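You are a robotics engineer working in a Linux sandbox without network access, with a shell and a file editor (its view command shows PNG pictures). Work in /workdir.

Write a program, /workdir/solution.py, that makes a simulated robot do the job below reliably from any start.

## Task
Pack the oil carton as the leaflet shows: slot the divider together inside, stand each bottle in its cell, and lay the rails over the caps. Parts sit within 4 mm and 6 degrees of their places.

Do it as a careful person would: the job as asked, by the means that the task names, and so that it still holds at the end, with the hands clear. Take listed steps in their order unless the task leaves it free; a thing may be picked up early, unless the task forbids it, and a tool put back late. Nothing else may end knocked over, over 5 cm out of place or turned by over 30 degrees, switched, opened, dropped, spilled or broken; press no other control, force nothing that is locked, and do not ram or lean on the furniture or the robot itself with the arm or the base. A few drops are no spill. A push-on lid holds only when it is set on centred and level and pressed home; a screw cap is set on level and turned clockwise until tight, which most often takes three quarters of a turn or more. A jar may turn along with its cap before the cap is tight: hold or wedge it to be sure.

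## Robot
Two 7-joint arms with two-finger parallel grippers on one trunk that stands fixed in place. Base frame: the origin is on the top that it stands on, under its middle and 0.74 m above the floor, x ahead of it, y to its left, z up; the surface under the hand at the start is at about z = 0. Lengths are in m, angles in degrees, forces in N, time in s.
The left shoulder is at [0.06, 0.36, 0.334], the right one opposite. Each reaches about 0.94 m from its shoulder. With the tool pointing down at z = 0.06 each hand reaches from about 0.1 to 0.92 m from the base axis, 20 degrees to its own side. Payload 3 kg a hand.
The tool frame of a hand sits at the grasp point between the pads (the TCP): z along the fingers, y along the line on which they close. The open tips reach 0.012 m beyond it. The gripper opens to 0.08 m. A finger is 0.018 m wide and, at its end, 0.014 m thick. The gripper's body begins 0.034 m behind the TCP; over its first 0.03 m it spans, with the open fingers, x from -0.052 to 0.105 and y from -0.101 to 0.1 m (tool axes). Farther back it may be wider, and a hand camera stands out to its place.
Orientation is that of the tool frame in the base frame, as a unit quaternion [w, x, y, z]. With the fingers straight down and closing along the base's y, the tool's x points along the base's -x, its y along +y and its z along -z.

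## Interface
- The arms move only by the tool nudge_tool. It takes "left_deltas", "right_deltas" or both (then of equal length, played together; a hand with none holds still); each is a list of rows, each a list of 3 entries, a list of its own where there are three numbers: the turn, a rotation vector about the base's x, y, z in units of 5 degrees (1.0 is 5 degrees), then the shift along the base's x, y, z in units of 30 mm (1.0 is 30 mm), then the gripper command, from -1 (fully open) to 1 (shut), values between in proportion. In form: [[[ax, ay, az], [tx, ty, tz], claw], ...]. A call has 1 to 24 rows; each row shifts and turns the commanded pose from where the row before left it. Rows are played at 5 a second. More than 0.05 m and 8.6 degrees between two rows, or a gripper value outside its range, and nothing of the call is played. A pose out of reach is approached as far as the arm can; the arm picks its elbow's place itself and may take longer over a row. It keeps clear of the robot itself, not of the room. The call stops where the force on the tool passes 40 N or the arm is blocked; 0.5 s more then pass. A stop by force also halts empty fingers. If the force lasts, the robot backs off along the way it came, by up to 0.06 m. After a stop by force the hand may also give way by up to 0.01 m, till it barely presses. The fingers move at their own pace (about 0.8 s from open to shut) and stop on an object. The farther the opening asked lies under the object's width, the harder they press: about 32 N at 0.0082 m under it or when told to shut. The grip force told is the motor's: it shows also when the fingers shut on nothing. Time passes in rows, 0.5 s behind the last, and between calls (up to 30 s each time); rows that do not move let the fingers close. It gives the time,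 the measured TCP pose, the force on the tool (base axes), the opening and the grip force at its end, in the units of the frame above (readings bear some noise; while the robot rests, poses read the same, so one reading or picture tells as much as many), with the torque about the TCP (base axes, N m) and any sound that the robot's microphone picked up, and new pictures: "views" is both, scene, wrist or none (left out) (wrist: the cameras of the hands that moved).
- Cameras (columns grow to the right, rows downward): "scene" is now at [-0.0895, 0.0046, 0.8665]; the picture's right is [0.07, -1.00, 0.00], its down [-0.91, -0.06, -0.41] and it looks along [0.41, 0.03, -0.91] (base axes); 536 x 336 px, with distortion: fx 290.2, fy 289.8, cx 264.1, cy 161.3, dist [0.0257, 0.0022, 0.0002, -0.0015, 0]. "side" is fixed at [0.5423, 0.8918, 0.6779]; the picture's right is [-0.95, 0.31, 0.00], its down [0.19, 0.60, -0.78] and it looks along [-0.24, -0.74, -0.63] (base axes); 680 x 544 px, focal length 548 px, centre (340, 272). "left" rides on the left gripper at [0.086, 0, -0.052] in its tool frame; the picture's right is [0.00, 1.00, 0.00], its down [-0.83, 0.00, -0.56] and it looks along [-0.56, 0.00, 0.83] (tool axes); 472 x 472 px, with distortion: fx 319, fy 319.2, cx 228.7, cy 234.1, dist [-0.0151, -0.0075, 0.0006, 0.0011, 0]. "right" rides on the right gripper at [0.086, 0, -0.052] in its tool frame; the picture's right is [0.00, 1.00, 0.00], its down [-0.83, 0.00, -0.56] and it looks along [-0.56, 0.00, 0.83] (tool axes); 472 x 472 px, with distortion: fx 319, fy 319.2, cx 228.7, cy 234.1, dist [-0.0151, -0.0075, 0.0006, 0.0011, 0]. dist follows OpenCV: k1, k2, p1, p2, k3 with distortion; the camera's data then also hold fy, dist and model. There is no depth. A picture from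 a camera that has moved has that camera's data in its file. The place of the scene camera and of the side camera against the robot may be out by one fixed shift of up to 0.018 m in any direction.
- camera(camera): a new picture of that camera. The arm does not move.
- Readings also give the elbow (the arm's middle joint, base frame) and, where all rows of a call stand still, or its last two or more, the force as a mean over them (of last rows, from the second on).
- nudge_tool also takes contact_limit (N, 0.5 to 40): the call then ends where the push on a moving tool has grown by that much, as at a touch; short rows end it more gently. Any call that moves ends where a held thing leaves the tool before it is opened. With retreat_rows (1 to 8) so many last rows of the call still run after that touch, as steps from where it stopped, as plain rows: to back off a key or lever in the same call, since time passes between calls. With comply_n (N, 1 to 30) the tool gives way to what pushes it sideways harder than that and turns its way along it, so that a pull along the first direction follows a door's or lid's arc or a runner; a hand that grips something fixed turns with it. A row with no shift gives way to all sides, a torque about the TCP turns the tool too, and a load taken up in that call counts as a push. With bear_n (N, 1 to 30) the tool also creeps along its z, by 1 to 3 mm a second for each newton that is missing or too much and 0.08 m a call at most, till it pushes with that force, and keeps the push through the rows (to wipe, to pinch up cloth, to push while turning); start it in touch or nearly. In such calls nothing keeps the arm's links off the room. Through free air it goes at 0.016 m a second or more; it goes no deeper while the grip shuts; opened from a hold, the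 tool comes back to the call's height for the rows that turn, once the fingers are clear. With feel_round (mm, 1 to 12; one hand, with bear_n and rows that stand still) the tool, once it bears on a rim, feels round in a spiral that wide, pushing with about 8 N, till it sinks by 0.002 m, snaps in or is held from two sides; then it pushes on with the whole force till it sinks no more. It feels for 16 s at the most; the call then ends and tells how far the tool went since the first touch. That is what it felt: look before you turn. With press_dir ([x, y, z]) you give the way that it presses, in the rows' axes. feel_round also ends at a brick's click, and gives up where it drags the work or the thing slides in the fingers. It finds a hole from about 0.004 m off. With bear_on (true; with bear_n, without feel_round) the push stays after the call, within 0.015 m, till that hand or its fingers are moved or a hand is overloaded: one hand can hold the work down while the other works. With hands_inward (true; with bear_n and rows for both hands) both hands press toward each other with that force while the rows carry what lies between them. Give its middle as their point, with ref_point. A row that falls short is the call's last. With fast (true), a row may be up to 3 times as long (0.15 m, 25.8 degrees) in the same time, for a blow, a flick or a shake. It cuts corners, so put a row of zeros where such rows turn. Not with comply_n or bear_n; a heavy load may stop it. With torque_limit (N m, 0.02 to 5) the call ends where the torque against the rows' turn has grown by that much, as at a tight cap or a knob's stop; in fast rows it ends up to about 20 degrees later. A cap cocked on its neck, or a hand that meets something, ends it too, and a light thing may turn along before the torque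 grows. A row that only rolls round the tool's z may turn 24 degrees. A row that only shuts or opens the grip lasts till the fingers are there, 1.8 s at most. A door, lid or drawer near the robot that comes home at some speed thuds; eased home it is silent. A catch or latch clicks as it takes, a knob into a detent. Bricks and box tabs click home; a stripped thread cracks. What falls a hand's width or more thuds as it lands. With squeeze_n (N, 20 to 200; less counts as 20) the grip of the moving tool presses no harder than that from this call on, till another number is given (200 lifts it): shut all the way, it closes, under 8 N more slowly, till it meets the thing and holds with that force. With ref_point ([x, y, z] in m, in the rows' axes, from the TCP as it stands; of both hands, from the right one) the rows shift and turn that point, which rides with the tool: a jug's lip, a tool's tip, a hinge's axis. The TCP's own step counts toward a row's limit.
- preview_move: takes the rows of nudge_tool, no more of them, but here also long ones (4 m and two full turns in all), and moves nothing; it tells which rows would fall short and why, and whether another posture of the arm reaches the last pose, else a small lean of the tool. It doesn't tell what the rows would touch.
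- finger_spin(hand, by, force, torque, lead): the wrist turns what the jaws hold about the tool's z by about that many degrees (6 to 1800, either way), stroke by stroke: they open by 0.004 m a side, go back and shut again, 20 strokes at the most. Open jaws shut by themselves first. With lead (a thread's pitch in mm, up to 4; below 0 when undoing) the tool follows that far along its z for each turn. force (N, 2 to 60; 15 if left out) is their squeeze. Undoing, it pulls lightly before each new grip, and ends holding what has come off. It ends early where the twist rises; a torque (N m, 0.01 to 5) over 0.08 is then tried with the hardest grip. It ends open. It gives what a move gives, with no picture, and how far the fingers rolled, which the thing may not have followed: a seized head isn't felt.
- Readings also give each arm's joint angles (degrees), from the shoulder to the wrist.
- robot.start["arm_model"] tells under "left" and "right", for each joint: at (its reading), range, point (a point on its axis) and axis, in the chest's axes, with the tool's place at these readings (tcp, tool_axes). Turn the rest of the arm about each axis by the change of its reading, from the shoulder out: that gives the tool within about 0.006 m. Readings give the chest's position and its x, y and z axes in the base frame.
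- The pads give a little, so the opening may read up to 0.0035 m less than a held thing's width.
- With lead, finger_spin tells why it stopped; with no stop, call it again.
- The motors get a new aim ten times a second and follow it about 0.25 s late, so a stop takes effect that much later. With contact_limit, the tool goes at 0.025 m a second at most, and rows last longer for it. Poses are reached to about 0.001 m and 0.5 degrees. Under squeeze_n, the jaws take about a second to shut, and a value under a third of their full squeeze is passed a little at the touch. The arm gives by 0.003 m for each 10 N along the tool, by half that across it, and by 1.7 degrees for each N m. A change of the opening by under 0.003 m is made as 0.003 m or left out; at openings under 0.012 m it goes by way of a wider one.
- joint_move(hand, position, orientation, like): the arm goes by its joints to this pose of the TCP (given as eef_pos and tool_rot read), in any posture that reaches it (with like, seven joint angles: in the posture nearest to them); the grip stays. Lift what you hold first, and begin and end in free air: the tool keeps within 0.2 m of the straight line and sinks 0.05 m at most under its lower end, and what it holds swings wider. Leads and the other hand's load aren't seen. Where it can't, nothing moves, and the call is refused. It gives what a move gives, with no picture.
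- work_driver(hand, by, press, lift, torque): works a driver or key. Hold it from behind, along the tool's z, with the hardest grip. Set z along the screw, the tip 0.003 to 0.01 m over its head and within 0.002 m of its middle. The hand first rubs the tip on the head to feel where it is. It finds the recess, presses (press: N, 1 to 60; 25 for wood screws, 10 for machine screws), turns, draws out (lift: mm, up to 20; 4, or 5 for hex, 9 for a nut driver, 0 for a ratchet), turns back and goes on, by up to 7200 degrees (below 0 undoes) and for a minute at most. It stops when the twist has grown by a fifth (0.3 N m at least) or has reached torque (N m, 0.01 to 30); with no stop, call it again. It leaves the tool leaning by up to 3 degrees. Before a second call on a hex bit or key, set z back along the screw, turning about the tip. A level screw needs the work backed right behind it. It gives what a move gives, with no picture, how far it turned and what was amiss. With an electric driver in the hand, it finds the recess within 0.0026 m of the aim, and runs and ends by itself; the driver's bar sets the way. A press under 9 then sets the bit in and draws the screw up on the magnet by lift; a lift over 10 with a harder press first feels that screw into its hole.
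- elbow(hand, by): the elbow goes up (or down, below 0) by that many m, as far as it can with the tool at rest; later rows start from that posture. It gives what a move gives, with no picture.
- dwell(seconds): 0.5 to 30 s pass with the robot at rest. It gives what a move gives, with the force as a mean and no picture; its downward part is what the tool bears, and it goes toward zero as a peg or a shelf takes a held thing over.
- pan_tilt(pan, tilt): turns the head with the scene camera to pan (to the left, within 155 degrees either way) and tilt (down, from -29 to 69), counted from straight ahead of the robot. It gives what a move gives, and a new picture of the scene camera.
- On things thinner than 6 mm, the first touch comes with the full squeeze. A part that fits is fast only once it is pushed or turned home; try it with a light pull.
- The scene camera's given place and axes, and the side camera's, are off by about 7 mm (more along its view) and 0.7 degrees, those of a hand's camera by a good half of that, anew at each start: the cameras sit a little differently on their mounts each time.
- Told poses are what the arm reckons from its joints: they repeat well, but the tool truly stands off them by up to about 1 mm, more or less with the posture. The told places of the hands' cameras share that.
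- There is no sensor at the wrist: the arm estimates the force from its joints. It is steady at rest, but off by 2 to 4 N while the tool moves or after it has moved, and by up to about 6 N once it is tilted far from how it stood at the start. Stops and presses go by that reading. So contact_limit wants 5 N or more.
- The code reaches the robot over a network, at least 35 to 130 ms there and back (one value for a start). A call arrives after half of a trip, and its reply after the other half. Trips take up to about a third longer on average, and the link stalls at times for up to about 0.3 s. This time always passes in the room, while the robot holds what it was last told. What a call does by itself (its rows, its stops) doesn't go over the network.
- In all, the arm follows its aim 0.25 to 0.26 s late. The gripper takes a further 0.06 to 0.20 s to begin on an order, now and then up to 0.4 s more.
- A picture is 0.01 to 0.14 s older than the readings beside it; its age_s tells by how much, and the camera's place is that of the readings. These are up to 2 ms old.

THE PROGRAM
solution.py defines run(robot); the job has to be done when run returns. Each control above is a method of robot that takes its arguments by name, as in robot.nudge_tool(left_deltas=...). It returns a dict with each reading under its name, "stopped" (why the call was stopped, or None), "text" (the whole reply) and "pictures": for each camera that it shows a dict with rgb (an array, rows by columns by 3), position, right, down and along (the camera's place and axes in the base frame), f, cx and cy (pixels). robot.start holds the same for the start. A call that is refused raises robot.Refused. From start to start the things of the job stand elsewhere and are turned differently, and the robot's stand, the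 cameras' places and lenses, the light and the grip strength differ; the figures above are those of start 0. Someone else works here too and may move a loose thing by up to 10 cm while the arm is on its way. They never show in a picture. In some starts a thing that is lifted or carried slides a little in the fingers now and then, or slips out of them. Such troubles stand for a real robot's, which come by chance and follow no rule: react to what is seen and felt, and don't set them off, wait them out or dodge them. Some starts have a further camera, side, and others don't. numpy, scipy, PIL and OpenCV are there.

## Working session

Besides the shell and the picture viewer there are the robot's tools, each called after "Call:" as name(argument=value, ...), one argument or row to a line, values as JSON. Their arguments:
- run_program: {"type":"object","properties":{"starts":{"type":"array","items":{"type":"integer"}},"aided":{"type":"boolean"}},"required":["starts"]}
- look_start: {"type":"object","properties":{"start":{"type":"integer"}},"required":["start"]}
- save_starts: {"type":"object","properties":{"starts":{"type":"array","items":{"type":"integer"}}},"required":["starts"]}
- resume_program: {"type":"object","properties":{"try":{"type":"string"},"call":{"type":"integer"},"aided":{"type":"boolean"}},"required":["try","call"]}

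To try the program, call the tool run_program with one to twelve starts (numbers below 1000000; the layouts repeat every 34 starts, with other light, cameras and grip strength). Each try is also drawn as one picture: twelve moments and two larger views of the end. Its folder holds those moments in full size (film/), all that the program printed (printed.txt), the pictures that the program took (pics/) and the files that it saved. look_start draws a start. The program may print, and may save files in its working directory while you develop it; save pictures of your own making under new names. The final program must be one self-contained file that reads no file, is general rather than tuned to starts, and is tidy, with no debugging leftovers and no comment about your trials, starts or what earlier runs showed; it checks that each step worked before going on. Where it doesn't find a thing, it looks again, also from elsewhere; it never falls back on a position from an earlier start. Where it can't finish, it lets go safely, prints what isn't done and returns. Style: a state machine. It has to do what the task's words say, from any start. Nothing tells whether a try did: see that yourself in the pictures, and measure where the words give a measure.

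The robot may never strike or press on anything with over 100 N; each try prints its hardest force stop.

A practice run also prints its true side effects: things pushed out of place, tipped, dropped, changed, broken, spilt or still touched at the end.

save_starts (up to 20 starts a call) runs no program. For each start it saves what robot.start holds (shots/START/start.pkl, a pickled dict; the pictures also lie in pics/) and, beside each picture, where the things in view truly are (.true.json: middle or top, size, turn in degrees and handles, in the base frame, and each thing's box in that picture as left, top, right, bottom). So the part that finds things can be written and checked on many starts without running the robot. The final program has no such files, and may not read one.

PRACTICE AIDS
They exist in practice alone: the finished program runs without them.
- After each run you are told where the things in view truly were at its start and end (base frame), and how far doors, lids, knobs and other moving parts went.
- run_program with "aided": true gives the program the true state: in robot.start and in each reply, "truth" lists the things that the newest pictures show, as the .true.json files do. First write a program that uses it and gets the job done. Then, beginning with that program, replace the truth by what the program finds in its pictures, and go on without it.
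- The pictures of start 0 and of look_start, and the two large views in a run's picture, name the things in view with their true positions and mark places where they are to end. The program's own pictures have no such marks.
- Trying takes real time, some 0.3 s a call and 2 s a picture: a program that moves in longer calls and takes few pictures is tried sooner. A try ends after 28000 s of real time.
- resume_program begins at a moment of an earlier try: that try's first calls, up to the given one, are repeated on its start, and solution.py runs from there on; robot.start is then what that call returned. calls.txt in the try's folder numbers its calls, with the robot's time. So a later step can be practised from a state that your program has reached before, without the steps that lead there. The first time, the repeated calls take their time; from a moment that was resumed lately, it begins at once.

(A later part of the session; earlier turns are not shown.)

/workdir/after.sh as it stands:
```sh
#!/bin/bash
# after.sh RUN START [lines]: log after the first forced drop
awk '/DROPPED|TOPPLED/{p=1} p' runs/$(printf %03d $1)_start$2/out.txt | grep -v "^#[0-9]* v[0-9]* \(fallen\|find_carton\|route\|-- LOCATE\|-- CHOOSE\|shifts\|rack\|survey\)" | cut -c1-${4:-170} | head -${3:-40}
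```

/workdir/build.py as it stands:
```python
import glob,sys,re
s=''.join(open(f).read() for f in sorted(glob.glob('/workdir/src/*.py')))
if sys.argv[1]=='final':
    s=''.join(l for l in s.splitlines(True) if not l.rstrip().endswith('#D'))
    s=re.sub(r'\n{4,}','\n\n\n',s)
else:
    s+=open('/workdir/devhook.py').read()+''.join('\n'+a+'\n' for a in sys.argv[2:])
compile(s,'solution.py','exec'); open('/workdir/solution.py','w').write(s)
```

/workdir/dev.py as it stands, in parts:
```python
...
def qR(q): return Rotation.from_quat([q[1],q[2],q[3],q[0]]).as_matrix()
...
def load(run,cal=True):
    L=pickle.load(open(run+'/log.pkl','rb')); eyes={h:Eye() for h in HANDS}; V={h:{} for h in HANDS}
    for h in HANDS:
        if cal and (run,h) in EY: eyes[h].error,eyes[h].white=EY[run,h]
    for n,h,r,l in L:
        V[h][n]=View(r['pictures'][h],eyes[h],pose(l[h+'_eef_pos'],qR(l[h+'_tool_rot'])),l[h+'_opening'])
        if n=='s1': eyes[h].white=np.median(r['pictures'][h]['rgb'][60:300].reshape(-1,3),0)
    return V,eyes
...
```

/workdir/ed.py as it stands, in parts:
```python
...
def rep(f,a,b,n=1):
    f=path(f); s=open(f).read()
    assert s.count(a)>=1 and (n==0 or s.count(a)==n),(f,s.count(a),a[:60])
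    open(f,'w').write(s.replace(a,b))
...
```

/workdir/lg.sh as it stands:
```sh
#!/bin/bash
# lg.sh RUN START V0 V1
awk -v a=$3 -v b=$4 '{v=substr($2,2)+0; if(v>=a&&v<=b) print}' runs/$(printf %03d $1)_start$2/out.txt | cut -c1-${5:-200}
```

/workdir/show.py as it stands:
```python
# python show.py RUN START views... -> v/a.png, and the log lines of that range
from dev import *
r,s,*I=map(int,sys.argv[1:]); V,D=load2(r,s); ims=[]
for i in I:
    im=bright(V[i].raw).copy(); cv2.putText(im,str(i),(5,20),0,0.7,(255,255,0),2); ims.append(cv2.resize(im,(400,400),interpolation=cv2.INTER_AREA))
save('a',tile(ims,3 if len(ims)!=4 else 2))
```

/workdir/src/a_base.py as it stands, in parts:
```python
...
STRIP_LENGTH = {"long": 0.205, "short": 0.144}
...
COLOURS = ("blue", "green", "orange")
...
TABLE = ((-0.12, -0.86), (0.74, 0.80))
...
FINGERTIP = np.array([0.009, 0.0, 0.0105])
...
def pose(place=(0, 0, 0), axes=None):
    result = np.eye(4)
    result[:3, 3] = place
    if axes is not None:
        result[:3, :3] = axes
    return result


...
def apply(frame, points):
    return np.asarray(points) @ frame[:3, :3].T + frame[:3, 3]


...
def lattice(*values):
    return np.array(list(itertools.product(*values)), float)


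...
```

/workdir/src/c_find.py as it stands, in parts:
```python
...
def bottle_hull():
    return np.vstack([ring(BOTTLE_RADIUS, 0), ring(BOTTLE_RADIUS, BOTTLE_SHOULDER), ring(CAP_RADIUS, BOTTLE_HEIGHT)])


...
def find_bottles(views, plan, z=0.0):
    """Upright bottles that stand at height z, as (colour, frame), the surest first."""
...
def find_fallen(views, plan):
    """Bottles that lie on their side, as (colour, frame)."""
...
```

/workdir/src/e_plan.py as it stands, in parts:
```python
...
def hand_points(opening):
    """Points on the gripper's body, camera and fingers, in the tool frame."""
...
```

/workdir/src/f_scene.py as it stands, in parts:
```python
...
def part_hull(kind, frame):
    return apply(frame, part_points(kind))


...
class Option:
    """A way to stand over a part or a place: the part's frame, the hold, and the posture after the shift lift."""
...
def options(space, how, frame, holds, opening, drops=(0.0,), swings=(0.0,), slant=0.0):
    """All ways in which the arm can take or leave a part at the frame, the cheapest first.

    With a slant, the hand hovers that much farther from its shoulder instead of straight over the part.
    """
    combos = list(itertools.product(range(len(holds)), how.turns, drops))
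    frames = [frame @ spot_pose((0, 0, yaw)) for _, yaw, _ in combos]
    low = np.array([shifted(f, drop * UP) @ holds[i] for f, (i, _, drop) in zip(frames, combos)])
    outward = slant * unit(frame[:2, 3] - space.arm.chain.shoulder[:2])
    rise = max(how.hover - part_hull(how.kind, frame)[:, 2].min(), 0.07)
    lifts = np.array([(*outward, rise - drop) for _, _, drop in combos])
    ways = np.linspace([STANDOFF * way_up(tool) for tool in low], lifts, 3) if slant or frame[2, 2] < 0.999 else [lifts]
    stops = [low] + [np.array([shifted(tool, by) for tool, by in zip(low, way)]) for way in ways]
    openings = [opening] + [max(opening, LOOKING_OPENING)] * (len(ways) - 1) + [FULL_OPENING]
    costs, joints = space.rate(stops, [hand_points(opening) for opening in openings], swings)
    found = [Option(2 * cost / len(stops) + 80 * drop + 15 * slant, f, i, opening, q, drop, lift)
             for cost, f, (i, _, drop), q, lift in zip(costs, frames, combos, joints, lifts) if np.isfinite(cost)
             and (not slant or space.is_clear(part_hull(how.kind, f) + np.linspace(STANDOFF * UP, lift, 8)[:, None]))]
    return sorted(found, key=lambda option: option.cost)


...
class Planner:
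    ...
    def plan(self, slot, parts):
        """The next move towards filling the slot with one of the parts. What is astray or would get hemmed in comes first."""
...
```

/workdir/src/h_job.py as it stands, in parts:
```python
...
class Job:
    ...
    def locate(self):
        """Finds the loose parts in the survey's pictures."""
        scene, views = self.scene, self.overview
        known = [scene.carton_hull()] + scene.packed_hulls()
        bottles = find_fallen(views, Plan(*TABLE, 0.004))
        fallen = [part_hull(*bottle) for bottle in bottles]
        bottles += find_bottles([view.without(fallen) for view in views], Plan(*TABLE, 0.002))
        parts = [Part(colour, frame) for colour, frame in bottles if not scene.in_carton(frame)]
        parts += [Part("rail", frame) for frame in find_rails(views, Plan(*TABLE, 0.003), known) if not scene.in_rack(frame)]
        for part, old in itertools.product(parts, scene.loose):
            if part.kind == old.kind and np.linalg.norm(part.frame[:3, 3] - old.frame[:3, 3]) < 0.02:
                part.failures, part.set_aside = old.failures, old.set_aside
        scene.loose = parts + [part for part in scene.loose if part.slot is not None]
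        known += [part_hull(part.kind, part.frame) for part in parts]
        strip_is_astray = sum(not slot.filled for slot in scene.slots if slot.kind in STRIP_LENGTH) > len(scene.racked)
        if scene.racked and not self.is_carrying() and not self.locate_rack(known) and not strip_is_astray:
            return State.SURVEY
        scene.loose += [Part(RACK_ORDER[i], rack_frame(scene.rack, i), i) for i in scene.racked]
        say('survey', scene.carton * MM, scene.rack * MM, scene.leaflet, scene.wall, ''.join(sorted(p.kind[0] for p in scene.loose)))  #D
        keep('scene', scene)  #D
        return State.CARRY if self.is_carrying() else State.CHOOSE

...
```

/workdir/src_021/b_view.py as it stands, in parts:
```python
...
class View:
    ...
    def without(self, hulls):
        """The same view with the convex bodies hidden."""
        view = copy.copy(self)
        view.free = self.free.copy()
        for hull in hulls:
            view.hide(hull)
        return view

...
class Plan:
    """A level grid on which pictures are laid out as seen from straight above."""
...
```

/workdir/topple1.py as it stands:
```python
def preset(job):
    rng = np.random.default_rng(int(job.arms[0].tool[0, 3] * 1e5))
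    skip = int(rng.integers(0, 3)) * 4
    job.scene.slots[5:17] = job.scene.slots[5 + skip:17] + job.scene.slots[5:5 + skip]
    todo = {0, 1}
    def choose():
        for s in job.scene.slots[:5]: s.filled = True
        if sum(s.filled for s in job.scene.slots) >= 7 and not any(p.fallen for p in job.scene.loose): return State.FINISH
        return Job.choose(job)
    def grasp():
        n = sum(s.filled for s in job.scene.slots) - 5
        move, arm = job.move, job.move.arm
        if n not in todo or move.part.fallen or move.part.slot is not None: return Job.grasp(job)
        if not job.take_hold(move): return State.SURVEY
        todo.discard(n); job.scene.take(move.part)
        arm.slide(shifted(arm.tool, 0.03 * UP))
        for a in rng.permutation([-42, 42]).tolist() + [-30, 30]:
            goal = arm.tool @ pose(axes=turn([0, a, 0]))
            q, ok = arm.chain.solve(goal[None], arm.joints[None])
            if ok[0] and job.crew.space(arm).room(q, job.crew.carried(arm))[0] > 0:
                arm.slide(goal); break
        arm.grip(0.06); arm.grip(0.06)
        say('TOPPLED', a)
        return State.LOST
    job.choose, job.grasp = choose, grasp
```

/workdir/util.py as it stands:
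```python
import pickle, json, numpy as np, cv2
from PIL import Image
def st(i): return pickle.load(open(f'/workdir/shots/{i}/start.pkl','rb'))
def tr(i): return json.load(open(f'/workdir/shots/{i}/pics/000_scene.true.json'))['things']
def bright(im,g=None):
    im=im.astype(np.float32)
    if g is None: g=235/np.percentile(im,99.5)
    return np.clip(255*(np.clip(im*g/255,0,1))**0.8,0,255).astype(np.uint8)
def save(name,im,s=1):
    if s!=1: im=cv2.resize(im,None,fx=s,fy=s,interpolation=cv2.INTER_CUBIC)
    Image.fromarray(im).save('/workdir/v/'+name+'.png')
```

View /workdir/v/a.png

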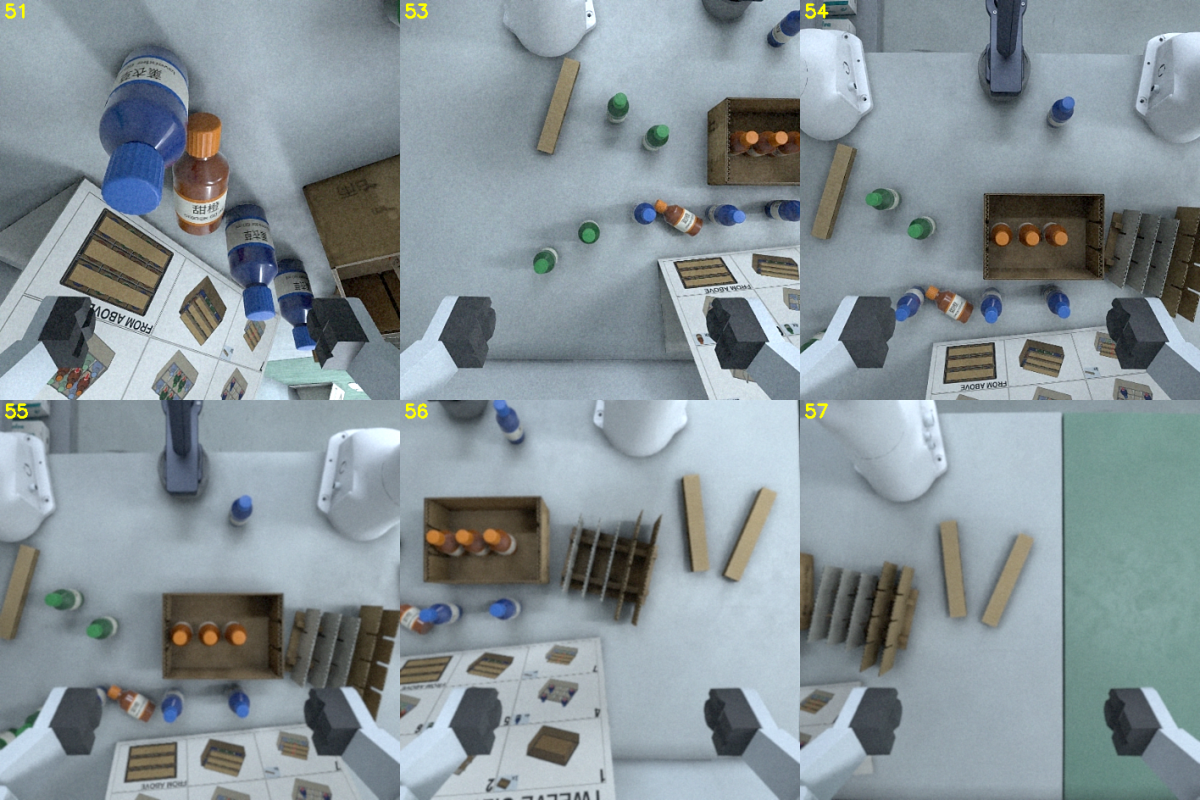

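```bash
cd /workdir && grep "survey\|fallen orange \[ *4[45]" runs/031_start52/out.txt | cut -c1-150; sed -n 1,175p src/c_find.py
```

```text
#29 v9 survey [314.43  70.41  90.11] [353.26 296.81 -12.7 ] [0.52 0.07 6.09] 0.754 bbbbgggglloooorrrsss
#61 v21 survey [314.58  70.1   90.14] [353.41 297.49 -12.7 ] [0.52 0.07 6.09] 0.754 bbbbgggglloooorrrss
#116 v39 fallen orange [ 452. -108.  240.] 0.59 3 0.74
#118 v40 survey [314.71  70.02  89.96] [353.25 296.81 -13.4 ] [0.52 0.07 6.09] 0.754 bbbggggllooorrrss
#175 v57 fallen orange [ 452. -108.  240.] 0.58 3 0.69
#177 v58 survey [314.86  69.92  90.02] [352.76 296.92 -13.4 ] [0.52 0.07 6.09] 0.754 bbbbggggllrrrss

# ---------------------------------------------------------------- finding the parts

# How far a part may shift (x, y, z) and turn (about x, y, z) from where it is expected.
STANDING = (0.01, 0.01, 0, 0, 0, 0)
LYING = (0.02, 0.02, 0, 0, 0, 8)
PERCHED = (0.005, 0.005, 0.004, 3, 4, 3)
SHIFTED = (0.003, 0.0004, 0.003, 0, 0, 0)
SLID = (0.003, 0.0004, 0.003, 0.3, 5, 0.4)
SWUNG = (0, 0.0004, 0, 0.3, 5, 0.4)

# How far, in pixels, edges are sought in the rounds of a fit.
NEAR = (4, 2, 2)
FAR = (14, 8, 4, 2, 2)


def ring(radius, z, count=24):
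    angles = np.linspace(0, 2 * np.pi, count, endpoint=False)
    return np.stack([radius * np.cos(angles), radius * np.sin(angles), np.full(count, z)], -1)


def box_corners(size):
    return lattice((-size[0] / 2, size[0] / 2), (-size[1] / 2, size[1] / 2), (0, size[2]))


def bottle_hull():
    return np.vstack([ring(BOTTLE_RADIUS, 0), ring(BOTTLE_RADIUS, BOTTLE_SHOULDER), ring(CAP_RADIUS, BOTTLE_HEIGHT)])


def arc(radius, z, angles, way):
    """Points and tangents on a level circle; way is 1 for anticlockwise and -1 for clockwise."""
    c, s = np.cos(angles), np.sin(angles)
    return np.stack([radius * c, radius * s, z + 0 * c], -1), way * np.stack([-s, c, 0 * c], -1)


def joined(*curves):
    return tuple(np.vstack(part) for part in zip(*curves))


def grazing(radius, eye):
    """The bearing of the point eye from the z axis, and how far round a cylinder it sees to either side."""
    return np.arctan2(eye[1], eye[0]), np.arccos(min(1.0, radius / np.hypot(*eye[:2])))


def flanks(radius, bottom, top, eye):
    """The two straight sides of a cylinder's silhouette."""
    facing, graze = grazing(radius, eye)
    left, right = (radius * np.array([np.cos(facing + a), np.sin(facing + a)]) for a in (-graze, graze))
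    return segments([((*left, top), (*left, bottom)), ((*right, bottom), (*right, top))], 0.003, 0.003)


def cap_outline(eye):
    """Silhouette of the cap of a bottle that stands at the origin, seen from the point eye."""
    facing, graze = grazing(CAP_RADIUS, eye)
    angles = np.linspace(-np.pi, np.pi, 40, endpoint=False)
    top, bottom = BOTTLE_HEIGHT - 0.0006, BOTTLE_HEIGHT - CAP_HEIGHT + 0.0003
    rims = [arc(CAP_RADIUS - 0.0003, z, facing + angles[(np.abs(angles) < graze) == near], np.sign(eye[2] - z))
            for z, near in ((bottom, eye[2] > bottom), (top, eye[2] < top))]
    return joined(*rims) if graze < 1.2 else joined(*rims, flanks(CAP_RADIUS, bottom, top, eye))


def body_outlines(view, tint, eye, pixels):
    """A bottle's body: the edges of its white label and its flanks or, from steeply above, its shoulder."""
    facing = np.arctan2(eye[1], eye[0]) + np.linspace(-0.9, 0.9, 16)
    out = np.hypot(*eye[:2]) / BOTTLE_RADIUS
    if out < 1.8:
        yield Outline(view, tint, *arc(BOTTLE_RADIUS, BOTTLE_SHOULDER * (out < 1.1), facing, 1), pixels, 0.015)
        return
    yield Outline(view, view.whiteness, *joined(*(arc(BOTTLE_RADIUS, z, facing, way) for z, way in zip(LABEL, (1, -1)))), pixels)
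    if out > 4:
        bands = (0, LABEL[0]), (LABEL[1], BOTTLE_SHOULDER)
        yield Outline(view, tint, *joined(*(flanks(BOTTLE_RADIUS, *band, eye) for band in bands)), pixels, 0.015, tolerance=1.5)


def rail_outline(width):
    corners = np.array([(1, 1, 2), (-1, 1, 2), (-1, -1, 2), (1, -1, 2)]) * (RAIL[0], width, RAIL[2]) / 2
    lines = list(zip(corners, np.roll(corners, -1, 0)))
    return joined(segments(lines[0::2], 0.006, 0.004), segments(lines[1::2], 0.002, 0.004))


def fit_part(views, kind, frame, spread, radii, held=False):
    """Fits the frame of a bottle or a rail. A held one shifts and turns in the tool's axes.

    A bottle is fitted by its cap, and by its body too where it may have turned or is seen from the side.
    """
    pivot = views[0].tool if held else frame if kind == "rail" else pose(frame[:3, 3])
    local = inverse(pivot) @ frame
    loose = np.flatnonzero(spread)
    tints = [view.tint("card" if kind == "rail" else kind) for view in views]

    def frame_at(x):
        move = np.zeros(6)
        move[loose] = x
        return pivot @ pose(move[:3], turn(move[3:])) @ local

    def outlines(x):
        for view, tint in zip(views, tints):
            def pixels(at, points, view=view):
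                return view.project(apply(frame_at(at), points))
            eye = apply(inverse(frame_at(x)), view.camera[:3, 3])
            if kind == "rail":
                yield Outline(view, tint, *rail_outline(view.opening + PAD_GIVE if held else RAIL[1]), pixels, 0.025, tolerance=2.3)
            else:
                bottle = [Outline(view, tint, *cap_outline(eye), pixels, 0.025)]
                if any(spread[3:]) or eye[2] - BOTTLE_HEIGHT < 0.5 * np.hypot(*eye[:2]):
                    bottle += body_outlines(view, tint, eye, pixels)
                tolerance = max(1.0, 0.0005 * view.focal[0] / np.linalg.norm(eye - BOTTLE_HEIGHT * UP))
                yield from (replace(outline, tolerance=tolerance * outline.tolerance) for outline in bottle)

    fit = fit_outlines(outlines, np.zeros(len(loose)), np.array(spread)[loose], radii)
    return replace(fit, x=frame_at(fit.x))


def laid(kind, spot):
    """Frame of a strip or a bottle that lies on the table along the spot's yaw, with its middle over the spot."""
    if kind in STRIP_LENGTH:
        return spot_pose(spot, STRIP_THICKNESS / 2) @ pose((0, STRIP_HEIGHT / 2, 0), turn([90, 0, 0]))
    return spot_pose(spot, BOTTLE_RADIUS) @ pose((-BOTTLE_HEIGHT / 2, 0, 0), turn([0, 90, 0]))


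def is_upright(frame):
    return frame[2, 2] > 0.7


def fit_bottle(view, colour, frame):
    """Frame and score of a bottle that stands or lies near the given frame."""
    spread = STANDING if is_upright(frame) else LYING
    fit = max((fit_part([view], colour, frame, spread, radii) for radii in (NEAR, FAR)), key=lambda fit: fit.support)
    return fit.x, fit.support


def bare_share(view, frame, end=0.093):
    """The share of the top of a rail at the frame, as far along it as end, that does not show even card."""
    points = apply(frame, lattice(np.linspace(-0.093, end, 32), (-0.008, 0.008), (RAIL[2],)))
    tints = sample(view.tint("card"), view.project(points))[view.sees(points)]
    return np.mean(np.abs(tints - np.median(tints)) > 0.5 * np.median(tints)) if len(tints) > 12 else 1


def fit_rail(view, frame, spread):
    """Frame and score of a rail that lies near the given frame or some way off along it."""
    def scored(along, radii):
        fit = fit_part([view], "rail", frame @ pose((along, 0, 0)), spread, radii)
        return fit.x, fit.support - 3 * bare_share(view, fit.x) - 0.1 * (along != 0)

    found = [scored(0, NEAR), scored(0, FAR)]
    if max(score for _, score in found) < 0.9:
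        found += [scored(side * along, FAR) for along in np.arange(0.008, 0.09, 0.008) for side in (-1, 1)]
    return max(found, key=lambda item: item[1])


def fit_held(view, kind, in_hand, spread, search=False):
    """Frame in the tool and score of a held bottle or rail. With search, it may have slid and turned far."""
    def fit_from(frame, radii=(10, 5, 3, 2)):
        return fit_part([view], kind, frame, spread, radii, held=True)

    def score(fit):
        pads = apply(inverse(fit.x), view.tool[:3, 3])[0]
        return fit.support - (2 * bare_share(view, fit.x, max(pads - 0.01, -0.08)) if kind == "rail" else 0)

    fits = [fit_from(view.tool @ in_hand, radii) for radii in ((3, 2, 2), FAR)]
    if search and max(map(score, fits)) < 0.85:
        fits += [fit_from(view.tool @ pose((0, 0, depth), turn([0, pitch, 0])) @ in_hand)
                 for depth, pitch in lattice((0, 0.006), range(-30, 31, 6))]
    near = len(fits)
    if search and kind == "rail" and max(map(score, fits)) < 0.85:
        in_line = max(fits, key=lambda fit: fit.support).x
        fits += [fit_from(in_line @ pose((along, 0, 0))) for along in np.arange(-0.015, 0.09, 0.003)]
    merits = [score(fit) * min(1, fit.seen.mean() / max(fits[0].seen.mean(), 0.1)) - 0.06 * (i > 0) - 0.08 * (i >= near) for i, fit in enumerate(fits)]
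    best = fits[np.argmax(merits)]
    return inverse(view.tool) @ best.x, score(best)


def find_bottles(views, plan, z=0.0):
    """Upright bottles that stand at height z, as (colour, frame), the surest first."""
    radius = np.hypot(*plan.kernel(0.017))
```

```bash
cd /workdir && sed -n 173,240p src/c_find.py; grep -h "fallen" runs/0{19,20,22,25,31}_start*/out.txt | awk '{print $NF}' | sort -n | uniq -c | tail -32 | tr '\n' ';'
```

```text
def find_bottles(views, plan, z=0.0):
    """Upright bottles that stand at height z, as (colour, frame), the surest first."""
    radius = np.hypot(*plan.kernel(0.017))
    disc, rim = radius < 0.0095, (radius > 0.0125) & (radius < 0.016)
    found = []
    for colour in COLOURS:
        total, count = np.zeros((2,) + plan.x.shape)
        for view in views:
            top, shown = plan.lay(view, view.tint(colour), z + BOTTLE_HEIGHT)
            shoulder, _ = plan.lay(view, view.tint(colour), z + BOTTLE_SHOULDER + 0.005)
            score = np.minimum(plan.mean(top, disc) - 0.5 * np.maximum(plan.mean(top, rim), 0), 5 * plan.mean(shoulder, disc))
            shown = plan.mean(shown, radius < 0.013) > 0.99
            total, count = total + score * shown, count + shown
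        score = total / np.maximum(count, 1)
        for at in plan.peaks(score, 0.4, 0.03, 6):
            place = np.array([plan.x[at], plan.y[at]])
            seeing = [view for view in views if view.sees(np.r_[place, z + BOTTLE_HEIGHT])] or views
            fits = [fit_part([view], colour, pose((*place, z)), STANDING, NEAR) for view in seeing]
            frames = [fit.x for fit in fits if fit.support > 0.6]
            if len(frames) >= len(fits) / 2:
                found.append((score[at] + len(frames) / len(fits), colour, np.mean(frames, axis=0)))
    return [item[1:] for item in sorted(found, key=lambda item: -item[0])]


def best_turned(plan, yaws, score_at, floor, apart, most):
    """Spots at which a template scores best, over the given yaws."""
    best, best_yaw = np.full(plan.x.shape, -np.inf), np.zeros(plan.x.shape)
    for yaw in yaws:
        score = score_at(yaw)
        best_yaw[score > best] = yaw
        best = np.maximum(best, score)
    return [(np.array([plan.x[at], plan.y[at], best_yaw[at]]), best[at]) for at in plan.peaks(best, floor, apart, most)]


def blend(plan, views, feature, z):
    """Mean of a feature over the views at height z, and where any of them shows the grid."""
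    laid = [plan.lay(view, feature(view), z) for view in views]
    count = sum(shown.astype(np.float32) for _, shown in laid)
    return sum(values * shown for values, shown in laid) / np.maximum(count, 1), count > 0


def inside(u, v, length, width):
    return (np.abs(u) < length / 2) & (np.abs(v) < width / 2)


def find_fallen(views, plan):
    """Bottles that lie on their side, as (colour, frame)."""
    found = []
    for colour in COLOURS:
        tinted, _ = blend(plan, views, lambda view: np.clip(view.tint(colour) / 0.15, 0, 1), BOTTLE_RADIUS)

        def score_at(yaw):
            u, v = plan.kernel(0.07, yaw)
            up = u + BOTTLE_HEIGHT / 2
            bottle = inside(u, v, BOTTLE_HEIGHT, 2 * np.where(up < BOTTLE_SHOULDER, BOTTLE_RADIUS, CAP_RADIUS))
            label = bottle & (up > LABEL[0]) & (up < LABEL[1])
            halo = inside(u, v, BOTTLE_HEIGHT + 0.024, 0.06) & ~bottle
            return plan.mean(tinted, bottle & ~label) - plan.mean(tinted, halo | label)

        for spot, score in best_turned(plan, range(0, 360, 12), score_at, 0.4, 0.05, 20):
            frame = laid(colour, spot)
            seeing = [view for view in views if view.sees(apply(frame, bottle_hull())).mean() > 0.7]
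            fit = fit_part(seeing, colour, frame, LYING, (6, 4, 2, 2)) if seeing else None
            say('fallen', colour, spot * MM, round(score, 2), len(seeing), fit and round(fit.support, 2))  #D
            if fit is not None and fit.support > 0.7:
                found.append((colour, fit.x))
    return found

      5 0.38;      4 0.39;      4 0.4;      1 0.41;      3 0.42;      1 0.43;      1 0.44;      1 0.47;      2 0.5;      2 0.53;      3 0.69;      2 0.7;      3 0.71;      2 0.73;      7 0.74;      2 0.75;      1 0.78;      3 0.79;      2 0.8;      1 0.81;      3 0.84;      1 0.85;      2 0.86;      6 0.87;      4 0.88;      2 0.89;      2 0.92;      2 0.93;      1 0.94;      1 0.95;      2 0.96;      2 0.97;
```

```bash
cd /workdir && for f in runs/0{19,20,22}_start*/out.txt; do grep -m1 " survey " $f | awk '{print $NF}'; done | sort | uniq -c; grep -H "fallen" runs/0{19,20,22,25,31}_start*/out.txt | awk '$NF>0.45 && $NF<0.74' | cut -c1-120
```

```text
     35 bbbbgggglloooorrrsss
      1 bbbgggglloooorrrsss
runs/019_start171/out.txt:#165 v50 fallen orange [ 484. -248.    0.] 0.42 1 0.53
runs/019_start185/out.txt:#26 v8 fallen green [ 516. -248.    0.] 0.42 1 0.5
runs/019_start200/out.txt:#27 v9 fallen orange [ 600. -480.    0.] 0.43 1 0.5
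runs/020_start223/out.txt:#25 v8 fallen orange [ 656. -204.    0.] 0.49 1 0.53
runs/022_start260/out.txt:#301 v85 fallen green [200. -28.  48.] 0.6 4 0.71
runs/022_start260/out.txt:#351 v99 fallen green [200. -28.  48.] 0.61 4 0.7
runs/022_start260/out.txt:#382 v112 fallen green [200. -28.  48.] 0.61 4 0.69
runs/022_start260/out.txt:#399 v119 fallen green [200. -28.  48.] 0.62 4 0.71
runs/022_start260/out.txt:#413 v125 fallen green [204. -24.  48.] 0.62 3 0.71
runs/022_start260/out.txt:#441 v137 fallen green [200. -28.  48.] 0.61 4 0.7
runs/025_start36/out.txt:#219 v67 fallen green [ 216. -252.   24.] 0.6 4 0.73
runs/031_start260/out.txt:#188 v65 fallen blue [ 476. -136.  252.] 0.65 2 0.73
runs/031_start260/out.txt:#229 v81 fallen blue [ 476. -136.  252.] 0.65 3 0.69
runs/031_start52/out.txt:#175 v57 fallen orange [ 452. -108.  240.] 0.58 3 0.69
runs/031_start56/out.txt:#207 v73 fallen orange [ 628. -124.   24.] 0.41 1 0.47
```

```bash
cd /workdir && cat > p.py <<'E'
from ed import *
rep('c_find.py','if fit is not None and fit.support > 0.7:\n                found.append((colour, fit.x))','if fit is not None and fit.support > 0.6:\n                found.append((colour, fit.x))')
rep('c_find.py','''def find_bottles(views, plan, z=0.0):
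    """Upright bottles that stand at height z, as (colour, frame), the surest first."""''','''def find_bottles(all_views, plan, z=0.0, fallen=()):
    """Upright bottles that stand at height z, as (colour, frame), the surest first. fallen ones are given alike."""''')
rep('c_find.py','''    for colour in COLOURS:
        total, count = np.zeros((2,) + plan.x.shape)
''','''    for colour in COLOURS:
        views = [view.without([apply(frame, bottle_hull()) for kind, frame in fallen if kind == colour]) for view in all_views]
        total, count = np.zeros((2,) + plan.x.shape)
''')
rep('h_job.py','''        bottles = find_fallen(views, Plan(*TABLE, 0.004))
        fallen = [part_hull(*bottle) for bottle in bottles]
        bottles += find_bottles([view.without(fallen) for view in views], Plan(*TABLE, 0.002))
''','''        fallen = find_fallen(views, Plan(*TABLE, 0.004))
        bottles = fallen + find_bottles(views, Plan(*TABLE, 0.002), fallen=fallen)
''')
rep('topple1.py','    todo = {0, 1}\n','    todo = {0, 1}\n    hemmed = job.planner.gets_hemmed_in; job.planner.gets_hemmed_in = lambda part: part.kind not in STRIP_LENGTH and hemmed(part)\n')
E
python p.py; grep -n "def without" -A14 src/b_view.py; for s in 54 38 58; do echo == $s; ./after.sh 31 $s 400 150 | grep -v "sight\|carton\|held\|-- INSERT\|-- SET_DOWN\|at seat\|overlook\|-- LOST\|grip" | head -40; done
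```

```text
53:    def without(self, hulls):
54-        """The same view with the convex bodies hidden."""
55-        view = copy.copy(self)
56-        view.free = self.free.copy()
57-        for hull in hulls:
58-            view.hide(hull)
59-        return view
60-
61-    def colours(self, blur=0.0):
62-        rgb = (self.raw / self.eye.white).astype(np.float32)
63-        return cv2.GaussianBlur(rgb, (0, 0), blur) if blur else rgb
64-
65-    @cached_property
66-    def log_light(self):
67-        return np.log(self.colours(0.7).mean(-1) + 0.1)
== 54
#42 v12 TOPPLED 30
#42 v12 LOST short [264.  324.6  91. ] 0.0596
#46 v14 -- SURVEY
#62 v21 plan blue right 3.1 PROPER hold 1 [ 451.84 -143.2 ] [ 22.  -5.   7. 146.   1.  39. -47.] slot
#82 v26 plan blue right 3.3 PROPER hold 1 [301.43 -75.25] [ 40. -18.  10. 159.   5.  39. -14.] slot
#95 v29 TOPPLED 42
#95 v29 LOST blue [301.8 -75.5 116.4] 0.0605
#99 v31 -- SURVEY
#114 v38 plan blue right 3.9 PROPER hold 1 [229.35  -6.8 ] [ 51. -15.  14. 156.   6.  39. -15.] slot
#140 v45 plan blue left 6.1 PROPER hold 0 [ 120.86 -127.7 ] [ 63.   6.  19. 131.   2.  53.  20.] slot
#167 v52 plan blue right 20.6 ACROSS hold 27 [ 282.07 -109.51] [ 78.  -4. -20. 156. -54.  40.  44.] [ 0.48 -0.32]
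#175 v54 NOTE nudge_tool {'stopped': "stopped in row 4 (right hand): the force on the tool changed by as much as was asked; the commanded pose now lie
#178 v54 -- SURVEY
#193 v61 plan blue right 24.0 ACROSS hold 27 [ 281.72 -109.23] [ 81.   7. -24. 143. -47.  38.  36.] [ 0.48 -0.32]
#202 v63 NOTE nudge_tool {'stopped': "stopped in row 4 (right hand): the force on the tool changed by as much as was asked; the commanded pose now lie
#205 v63 -- SURVEY
#220 v70 plan blue left 26.8 ACROSS hold 27 [ 281.03 -109.2 ] [ 77.  19.   2. 134. 104. -23.  29.] [ 0.48 -0.32]
#227 v72 NOTE nudge_tool {'stopped': "stopped in row 4 (left hand): the force on the tool changed by as much as was asked; the commanded pose now lies
#230 v72 -- SURVEY
#247 v79 plan blue right 29.8 ACROSS hold 27 [ 281.01 -109.2 ] [ 43.  -4.  15. 156. -51.  39.  43.] [ 0.48 -0.32]
#255 v81 NOTE nudge_tool {'stopped': "stopped in row 4 (right hand): the force on the tool changed by as much as was asked; the commanded pose now lie
#258 v81 -- SURVEY
#273 v88 plan blue left 31.8 ACROSS hold 27 [ 281.73 -109.3 ] [130.  22. -57. 152.  30.  -6. 107.] [ 0.48 -0.32]
#281 v90 NOTE nudge_tool {'stopped': "stopped in row 4 (left hand): the force on the tool changed by as much as was asked; the commanded pose now lies
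#284 v90 -- SURVEY
#301 v97 plan blue left 34.3 ACROSS hold 27 [ 280.56 -109.1 ] [117.  29. -47. 137.  28.   0. 107.] [ 0.48 -0.32]
#309 v99 NOTE nudge_tool {'stopped': "stopped in row 4 (left hand): the force on the tool changed by as much as was asked; the commanded pose now lies
#312 v99 -- SURVEY
#329 v106 plan blue right 36.4 ACROSS hold 27 [ 282.01 -109.42] [  7.  -6.  52. 157. -47.  35.  39.] [ 0.48 -0.32]
#337 v108 NOTE nudge_tool {'stopped': "stopped in row 4 (right hand): the force on the tool changed by as much as was asked; the commanded pose now li
#340 v108 -- SURVEY
#355 v115 plan blue left 40.6 ACROSS hold 27 [ 280.67 -108.76] [ 72.  31.   3. 110. 126. -27.  -1.] [ 0.48 -0.32]
#363 v117 NOTE nudge_tool {'stopped': "stopped in row 4 (left hand): the force on the tool changed by as much as was asked; the commanded pose now lie
#366 v117 -- SURVEY
#383 v124 plan blue right 42.7 ACROSS hold 27 [ 281.34 -109.32] [-19. -26.  84. 160.  -9.  26.  13.] [ 0.48 -0.32]
#391 v126 NOTE nudge_tool {'stopped': "stopped in row 4 (right hand): the force on the tool changed by as much as was asked; the commanded pose now li
#394 v126 -- SURVEY
#394 v126 -- FINISH
#395 v126 END cpu 392 MB 327 time [863.6]
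== 38
#41 v12 TOPPLED 42
#41 v12 LOST blue [ 407.  -178.1  116.9] 0.0595
#45 v14 -- SURVEY
#60 v21 plan blue left 2.9 PROPER hold 1 [435.1   61.28] [ 29.  -1.   9. 140.   0.  40.  -7.] slot
#79 v26 plan blue left 4.1 PROPER hold 1 [ 242.34 -244.36] [  60.   23.   15.  108.   -7.   50. -102.] slot
#92 v29 TOPPLED -42
#92 v29 LOST blue [ 242.5 -244.4  117.4] 0.0597
#96 v31 -- SURVEY
#113 v38 plan blue right 11.9 PROPER hold 5 [ 185.14 -345.79] [  2. -18.   1. 165.   2.  93.   1.] slot
#138 v45 plan blue left 18.6 PROPER hold 7 [ 203.05 -245.86] [  58.   31.   12.  105.   -9.   44. -103.] [0.55 0.4 ]
#159 v49 plan blue left 3.0 PROPER hold 1 [550. 400.] [ -4.   1.  -1. 138.   0.  41. -35.] slot
#179 v54 plan blue left 16.6 ACROSS hold 13 [ 395.61 -219.42] [ 59.  34.   5.  98. -32.  58. -19.] [0.6 0.4]
#198 v58 plan blue left 23.4 PROPER hold 6 [597.5 400. ] [-38.   4.  31. 156.  -3.   6.  -4.] slot
#208 v61 -- PUT_BACK
#216 v62 -- FINISH
#217 v62 END cpu 103 MB 327 time [372.1]
== 58
#41 v12 TOPPLED -42
#41 v12 LOST orange [ 521.  -395.9  117.4] 0.0594
#45 v14 -- SURVEY
#60 v21 plan orange right 1.8 PROPER hold 0 [ 410.87 -211.72] [ 19. -13.   6. 152.  -6.  49. -31.] slot
#80 v26 plan orange right 5.6 PROPER hold 3 [ 250.06 -280.26] [ 15. -31.   6. 167.   6.  74.   1.] slot
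#93 v29 TOPPLED 42
#93 v29 LOST orange [ 250.  -281.5  117.1] 0.0598
#97 v31 -- SURVEY
#112 v38 plan orange right 12.1 PROPER hold 5 [  69.05 -228.96] [ 63. -18.  18. 164.   7.  94.  -2.] [ 0.4  -0.47]
#132 v42 plan orange right 1.9 PROPER hold 0 [ 400. -475.] [-14. -16.  -3. 155.  -5.  50. -14.] slot
#151 v47 plan orange left 20.8 PROPER hold 7 [ 210.39 -291.62] [ 44.  50.  36.  80. -28.  75. -81.] [0.55 0.4 ]
#172 v51 plan orange left 1.9 PROPER hold 0 [550. 400.] [ -3.   5.  -1. 130.  -4.  54. -16.] slot
#192 v56 plan orange right 6.9 ACROSS hold 21 [ 555.69 -376.86] [ -8.   4.  -0. 147.  50.  31. -79.] [ 0.4  -0.45]
#201 v58 NOTE nudge_tool {'stopped': "stopped in row 4 (right hand): the force on the tool changed by as much as was asked; the commanded pose now lie
#204 v58 -- SURVEY
#219 v65 plan orange right 10.0 ACROSS hold 21 [ 555.28 -376.83] [-11.  14.   3. 132.  44.  34. -73.] [ 0.4  -0.45]
#238 v69 -- FINISH
#239 v69 END cpu 152 MB 327 time [431.3]
```

```bash
cd /workdir && ./lg.sh 31 54 52 54 200; ./lg.sh 31 58 56 58 200; cat > t.py <<'E'
import pickle, numpy as np
np.set_printoptions(precision=3, suppress=True, linewidth=200)
for s,a,b in ((54,172,177),(54,201,202),(54,227,227),(58,199,202)):
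  d=pickle.load(open('runs/031_start%d/dev.pkl'%s,'rb'))
  for n,name,k,r in d['log']:
    if a<=n<=b and name!='preview_move' and name!='camera':
        h='left' if 'left_deltas' in k else 'right'
        print(n,name,[ (a, len(b) if isinstance(b,list) else b) for a,b in k.items()][:2], np.array(r[h+'_eef_pos']), np.array(r[h+'_tool_rot']), np.round(r[h+'_joint angles']), r[h+'_ft_force'], r[h+'_ft_torque'], r[h+'_opening'])
E
python t.py; python show.py 31 54 53 54 63
```

```text
#167 v52 carton True [-0.23 -0.12 -0.04] 0.99 0.89 [-0.25 -0.17 -0.04] 0.98
#167 v52 sight blue 0.96 [-0.35  0.03  0.  ] [0. 0. 0.]
#167 v52 -- CHOOSE
#167 v52 plan blue right 20.6 ACROSS hold 27 [ 282.07 -109.51] [ 78.  -4. -20. 156. -54.  40.  44.] [ 0.48 -0.32]
#171 v53 sight blue 0.74 [ 0.    0.03 -0.42] [ 0.28  0.   -0.  ]
#173 v54 sight blue 0.61 [0.   0.01 0.33] [ 0.18  0.   -0.  ]
#175 v54 NOTE nudge_tool {'stopped': "stopped in row 4 (right hand): the force on the tool changed by as much as was asked; the commanded pose now lies on the row's line, as far along as the tool got"
#175 v54 grip [-1.06 -0.14 -8.2 ] 0.0559
#178 v54 -- SURVEY
#192 v56 carton True [-0.24  0.07 -0.02] 0.96 0.89 [-0.24  0.08 -0.02] 0.96
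#192 v56 sight orange 1.0 [ 0.29 -0.62  0.  ] [0. 0. 0.]
#192 v56 -- CHOOSE
#192 v56 plan orange right 6.9 ACROSS hold 21 [ 555.69 -376.86] [ -8.   4.  -0. 147.  50.  31. -79.] [ 0.4  -0.45]
#192 v56 route left 2 [ 27.3   1.7  29.2 135.4  -5.2  52.4 -17.6] [-39.51 -38.98 -10.66 141.18  -6.85  77.39 -26.35]
#197 v57 sight orange 0.97 [ 0.   -0.66 -0.37] [-0.52  0.    0.  ]
#199 v58 sight orange 0.98 [ 0.   -0.05 -0.33] [ 0.11  0.   -0.  ]
#201 v58 NOTE nudge_tool {'stopped': "stopped in row 4 (right hand): the force on the tool changed by as much as was asked; the commanded pose now lies on the row's line, as far along as the tool got"
#201 v58 grip [ 0.39  0.58 -0.38] 0.0562
#204 v58 -- SURVEY
172 nudge_tool [('right_deltas', 4)] [ 0.288 -0.059  0.054] [ 0.128 -0.48   0.838 -0.225] [ 76.  14. -17. 152. -63.  30.  59.] [0.1, -0.2, 1.6] [0.02, 0.03, 0.08] 0.0561
174 nudge_tool [('right_deltas', 1)] [ 0.293 -0.061  0.047] [ 0.127 -0.477  0.84  -0.225] [ 75.  16. -18. 151. -64.  28.  60.] [-0.4, 0.1, 2.0] [-0.09, 0.09, 0.02] 0.0561
175 nudge_tool [('right_deltas', 4), ('contact_limit', 10)] [ 0.301 -0.065  0.032] [ 0.126 -0.478  0.84  -0.224] [ 75.  19. -18. 150. -67.  26.  62.] [-1.3, 0.1, 4.2] [0.15, -0.02, -0.06] 0.0559
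176 nudge_tool [('right_deltas', 2)] [ 0.301 -0.065  0.032] [ 0.127 -0.478  0.84  -0.225] [ 75.  19. -18. 150. -67.  26.  63.] [-1.1, 0.3, 3.6] [0.14, -0.04, -0.09] 0.0561
177 nudge_tool [('right_deltas', 6)] [ 0.303 -0.069  0.142] [ 0.132 -0.48   0.838 -0.224] [ 73.  -4. -16. 157. -54.  40.  44.] [-2.7, 0.3, 0.5] [-0.09, -0.22, -0.14] 0.0561
201 nudge_tool [('right_deltas', 1)] [ 0.293 -0.061  0.047] [ 0.127 -0.481  0.838 -0.223] [ 81.  16. -23. 152. -63.  27.  59.] [-1.1, 0.2, 1.7] [-0.13, 0.01, -0.09] 0.0561
202 nudge_tool [('right_deltas', 4), ('contact_limit', 10)] [ 0.3   -0.065  0.032] [ 0.13  -0.48   0.838 -0.225] [ 80.  20. -24. 150. -66.  24.  62.] [-1.5, -0.5, 2.9] [-0.06, -0.01, -0.08] 0.0561
227 nudge_tool [('left_deltas', 4), ('contact_limit', 10)] [ 0.3   -0.066  0.032] [ 0.126 -0.478  0.84  -0.225] [ 71.  35.   6. 141.  53. -30.  81.] [-1.9, -1.7, 2.9] [0.14, -0.04, 0.27] 0.0561
200 nudge_tool [('right_deltas', 1)] [ 0.517 -0.407  0.049] [ 0.135 -0.227  0.95   0.167] [-12.  21.   4. 141.  66.  24. -96.] [2.2, -0.2, 1.8] [0.01, 0.35, 0.07] 0.0562
201 nudge_tool [('right_deltas', 4), ('contact_limit', 10)] [ 0.513 -0.401  0.025] [ 0.135 -0.228  0.95   0.167] [ -12.   25.    6.  139.   70.   22. -101.] [0.8, 1.9, 0.6] [-0.38, 0.15, -0.08] 0.0562
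202 nudge_tool [('right_deltas', 2)] [ 0.514 -0.401  0.025] [ 0.135 -0.228  0.95   0.167] [ -12.   25.    6.  139.   70.   22. -101.] [0.9, 2.0, 0.4] [-0.36, 0.14, -0.09] 0.0562
```

View /workdir/v/a.png

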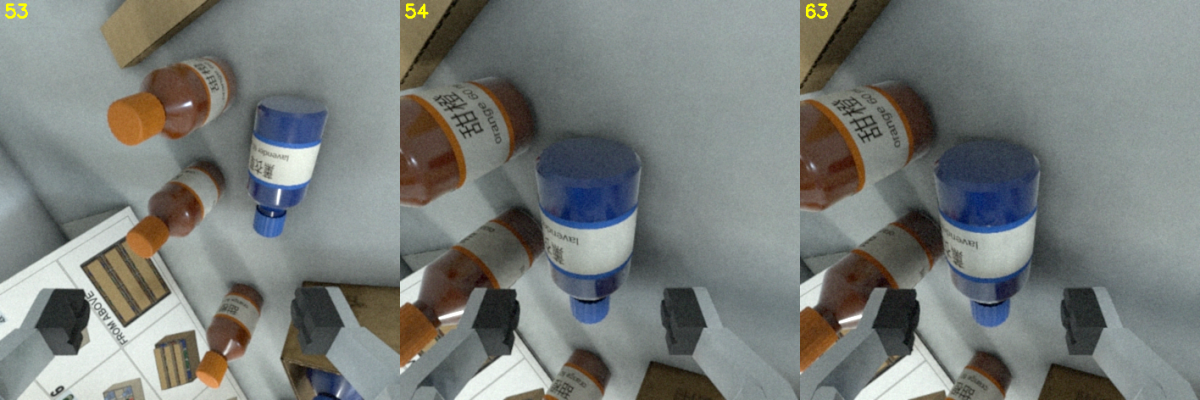

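```bash
cd /workdir && grep -n "def finger_hulls" -A14 src/*.py; grep -n "def tip_pose" -B8 -A8 src/a_base.py; cat > t.py <<'E'
from dev import *
for p,q in (((0.301,-0.065,0.032),(0.126,-0.478,0.84,-0.224)),((0.513,-0.401,0.025),(0.135,-0.228,0.95,0.167))):
    t=pose(p,qR(q)); P=apply(t,hand_points(0.056)); i=P[:,2].argmin(); print(P[i]*1000,hand_points(0.056)[i]*1000)
E
python t.py
```

```text
src/b_view.py:107:def finger_hulls(opening, side):
src/b_view.py-108-    """Corners, in the tool frame, of the pad and the shank of one finger."""
src/b_view.py-109-    def slices(rows):
src/b_view.py-110-        return np.array([(x, side * (opening / 2 + y), z)
src/b_view.py-111-                         for z, inner, outer, half in rows for y in (inner, outer) for x in (-half, half)])
src/b_view.py-112-    return (slices([(0.0105, -0.001, 0.010, 0.0095), (-0.007, -0.001, 0.010, 0.0095)]),
src/b_view.py-113-            slices([(-0.005, 0.004, 0.011, 0.0095), (-0.022, 0.011, 0.024, 0.012), (-0.034, 0.011, 0.025, 0.013)]))
src/b_view.py-114-
src/b_view.py-115-
src/b_view.py-116-class Plan:
src/b_view.py-117-    """A level grid on which pictures are laid out as seen from straight above."""
src/b_view.py-118-
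src/b_view.py-119-    def __init__(self, low, high, step):
src/b_view.py-120-        self.low, self.step = np.array(low[:2], float), step
src/b_view.py-121-        self.x, self.y = np.meshgrid(np.arange(low[0], high[0], step), np.arange(low[1], high[1], step))
93-    return np.array([frame[0, 3], frame[1, 3], heading(frame[:, 0])])
94-
95-
96-def tool_pose(place, yaw=0.0, tilt=0.0):
97-    """Fingers down, camera towards the robot; tilt swings the camera's view towards the vertical."""
98-    return pose(place, turn([0, 0, yaw]) @ turn([0, tilt, 0]) @ np.diag([-1.0, 1.0, -1.0]))
99-
100-
101:def tip_pose(place, yaw, tilt):
102-    """Like tool_pose, but with the fingertips' lowest edge at the place."""
103-    return tool_pose(place, yaw, tilt) @ pose(FINGERTIP * (np.sign(tilt), 0, -1))
104-
105-
106-def shifted(frame, by):
107-    return pose(frame[:3, 3] + by, frame[:3, :3])
108-
109-
[281.96 -42.7    3.99] [-9.5 38.  10.5]
[ 524.89 -432.64    2.6 ] [  9.5 -38.   10.5]
```

```bash
cd /workdir && grep -n "FINGERTIP" src/*.py | head; cat > p.py <<'E'
from ed import *
rep('f_scene.py','''    found = [Option(2 * cost / len(stops)''','''    tips = lattice((-1, 1), (-1, 1), (1,)) * (FINGERTIP + (0, opening / 2 + FINGER_THICKNESS, 0))
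    costs[(tips @ low[:, 2, :3].T + low[:, 2, 3]).min(0) < 0.002 - how.sink] = np.inf
    found = [Option(2 * cost / len(stops)''')
E
python p.py; sed -n 1,60p src/a_base.py
```

```text
src/a_base.py:61:FINGERTIP = np.array([0.009, 0.0, 0.0105])
src/a_base.py:103:    return tool_pose(place, yaw, tilt) @ pose(FINGERTIP * (np.sign(tilt), 0, -1))
"""Packs the oil carton: two long strips, three short strips, twelve bottles, three rails.

Everything is found and measured with the two wrist cameras. Lengths are in metres and
angles in degrees. A "spot" is (x, y, yaw) on the table; a "pose" is a 4 x 4 matrix.
"""
import copy
import itertools
from dataclasses import dataclass, field, replace
from enum import Enum, auto
from functools import cached_property

import cv2
import numpy as np
from scipy.ndimage import gaussian_filter1d
from scipy.sparse.csgraph import dijkstra
from scipy.spatial.transform import Rotation

# ---------------------------------------------------------------- the parts

CARTON = np.array([0.2126, 0.1516, 0.076])
CARTON_WALL = 0.003
CARTON_FLOOR = 0.006
CELL_PITCH = 0.049
STRIP_LENGTH = {"long": 0.205, "short": 0.144}
STRIP_HEIGHT = 0.062
STRIP_THICKNESS = 0.003
FLUTE_PITCH = {"long": 0.00777, "short": 0.007655}
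FLUTE_CREST = np.array([0.0, -0.00075])
FLUTE_STEP = 0.0005
SLOTS = {"long": [(x * CELL_PITCH, STRIP_HEIGHT) for x in (-1, 0, 1)], "short": [(x * CELL_PITCH, 0) for x in (-0.5, 0.5)]}
RACK_ORDER = ("short", "short", "short", "long", "long")
RACK = np.array([0.128, 0.19, 0.02])
RACK_PITCH = 0.035
RACK_BARS = 0.038
RACK_TOP = 0.070
RAIL = np.array([0.190, 0.031, 0.0173])
RAIL_WALL = 0.003
BOTTLE_HEIGHT, BOTTLE_RADIUS, BOTTLE_SHOULDER = 0.095, 0.020, 0.059
CAP_HEIGHT, CAP_RADIUS = 0.020, 0.011
LABEL = (0.0185, 0.0427)
COLOURS = ("blue", "green", "orange")
LEAFLET = np.array([0.302, 0.42])
LEAFLET_LEAN, LEAFLET_FOOT = 60.0, 0.0047
NEAREST_WALL, NARROWEST_TABLE = 0.69, 0.44
TABLE = ((-0.12, -0.86), (0.74, 0.80))

# Weights on white-balanced RGB that make the named surface stand out from the table.
TINTS = {
    "blue": (-1.2, 0.0, 1.2),
    "green": (-1.1, 2.2, -1.1),
    "orange": (0.87, 0.0, -0.87),
    "card": (2.2, 0.0, -2.2),
    "paper": (2.5, 0.0, -2.0),
}

# ---------------------------------------------------------------- the robot

HANDS = ("left", "right")
FULL_OPENING = 0.08
PAD_GIVE = 0.0006
```

```bash
cd /workdir && sed -i 's/opening \/ 2 + FINGER_THICKNESS, 0/opening \/ 2 + 0.02, 0/' src/f_scene.py && python build.py dev "$(cat topple1.py)"
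```

```text
(no output)
```

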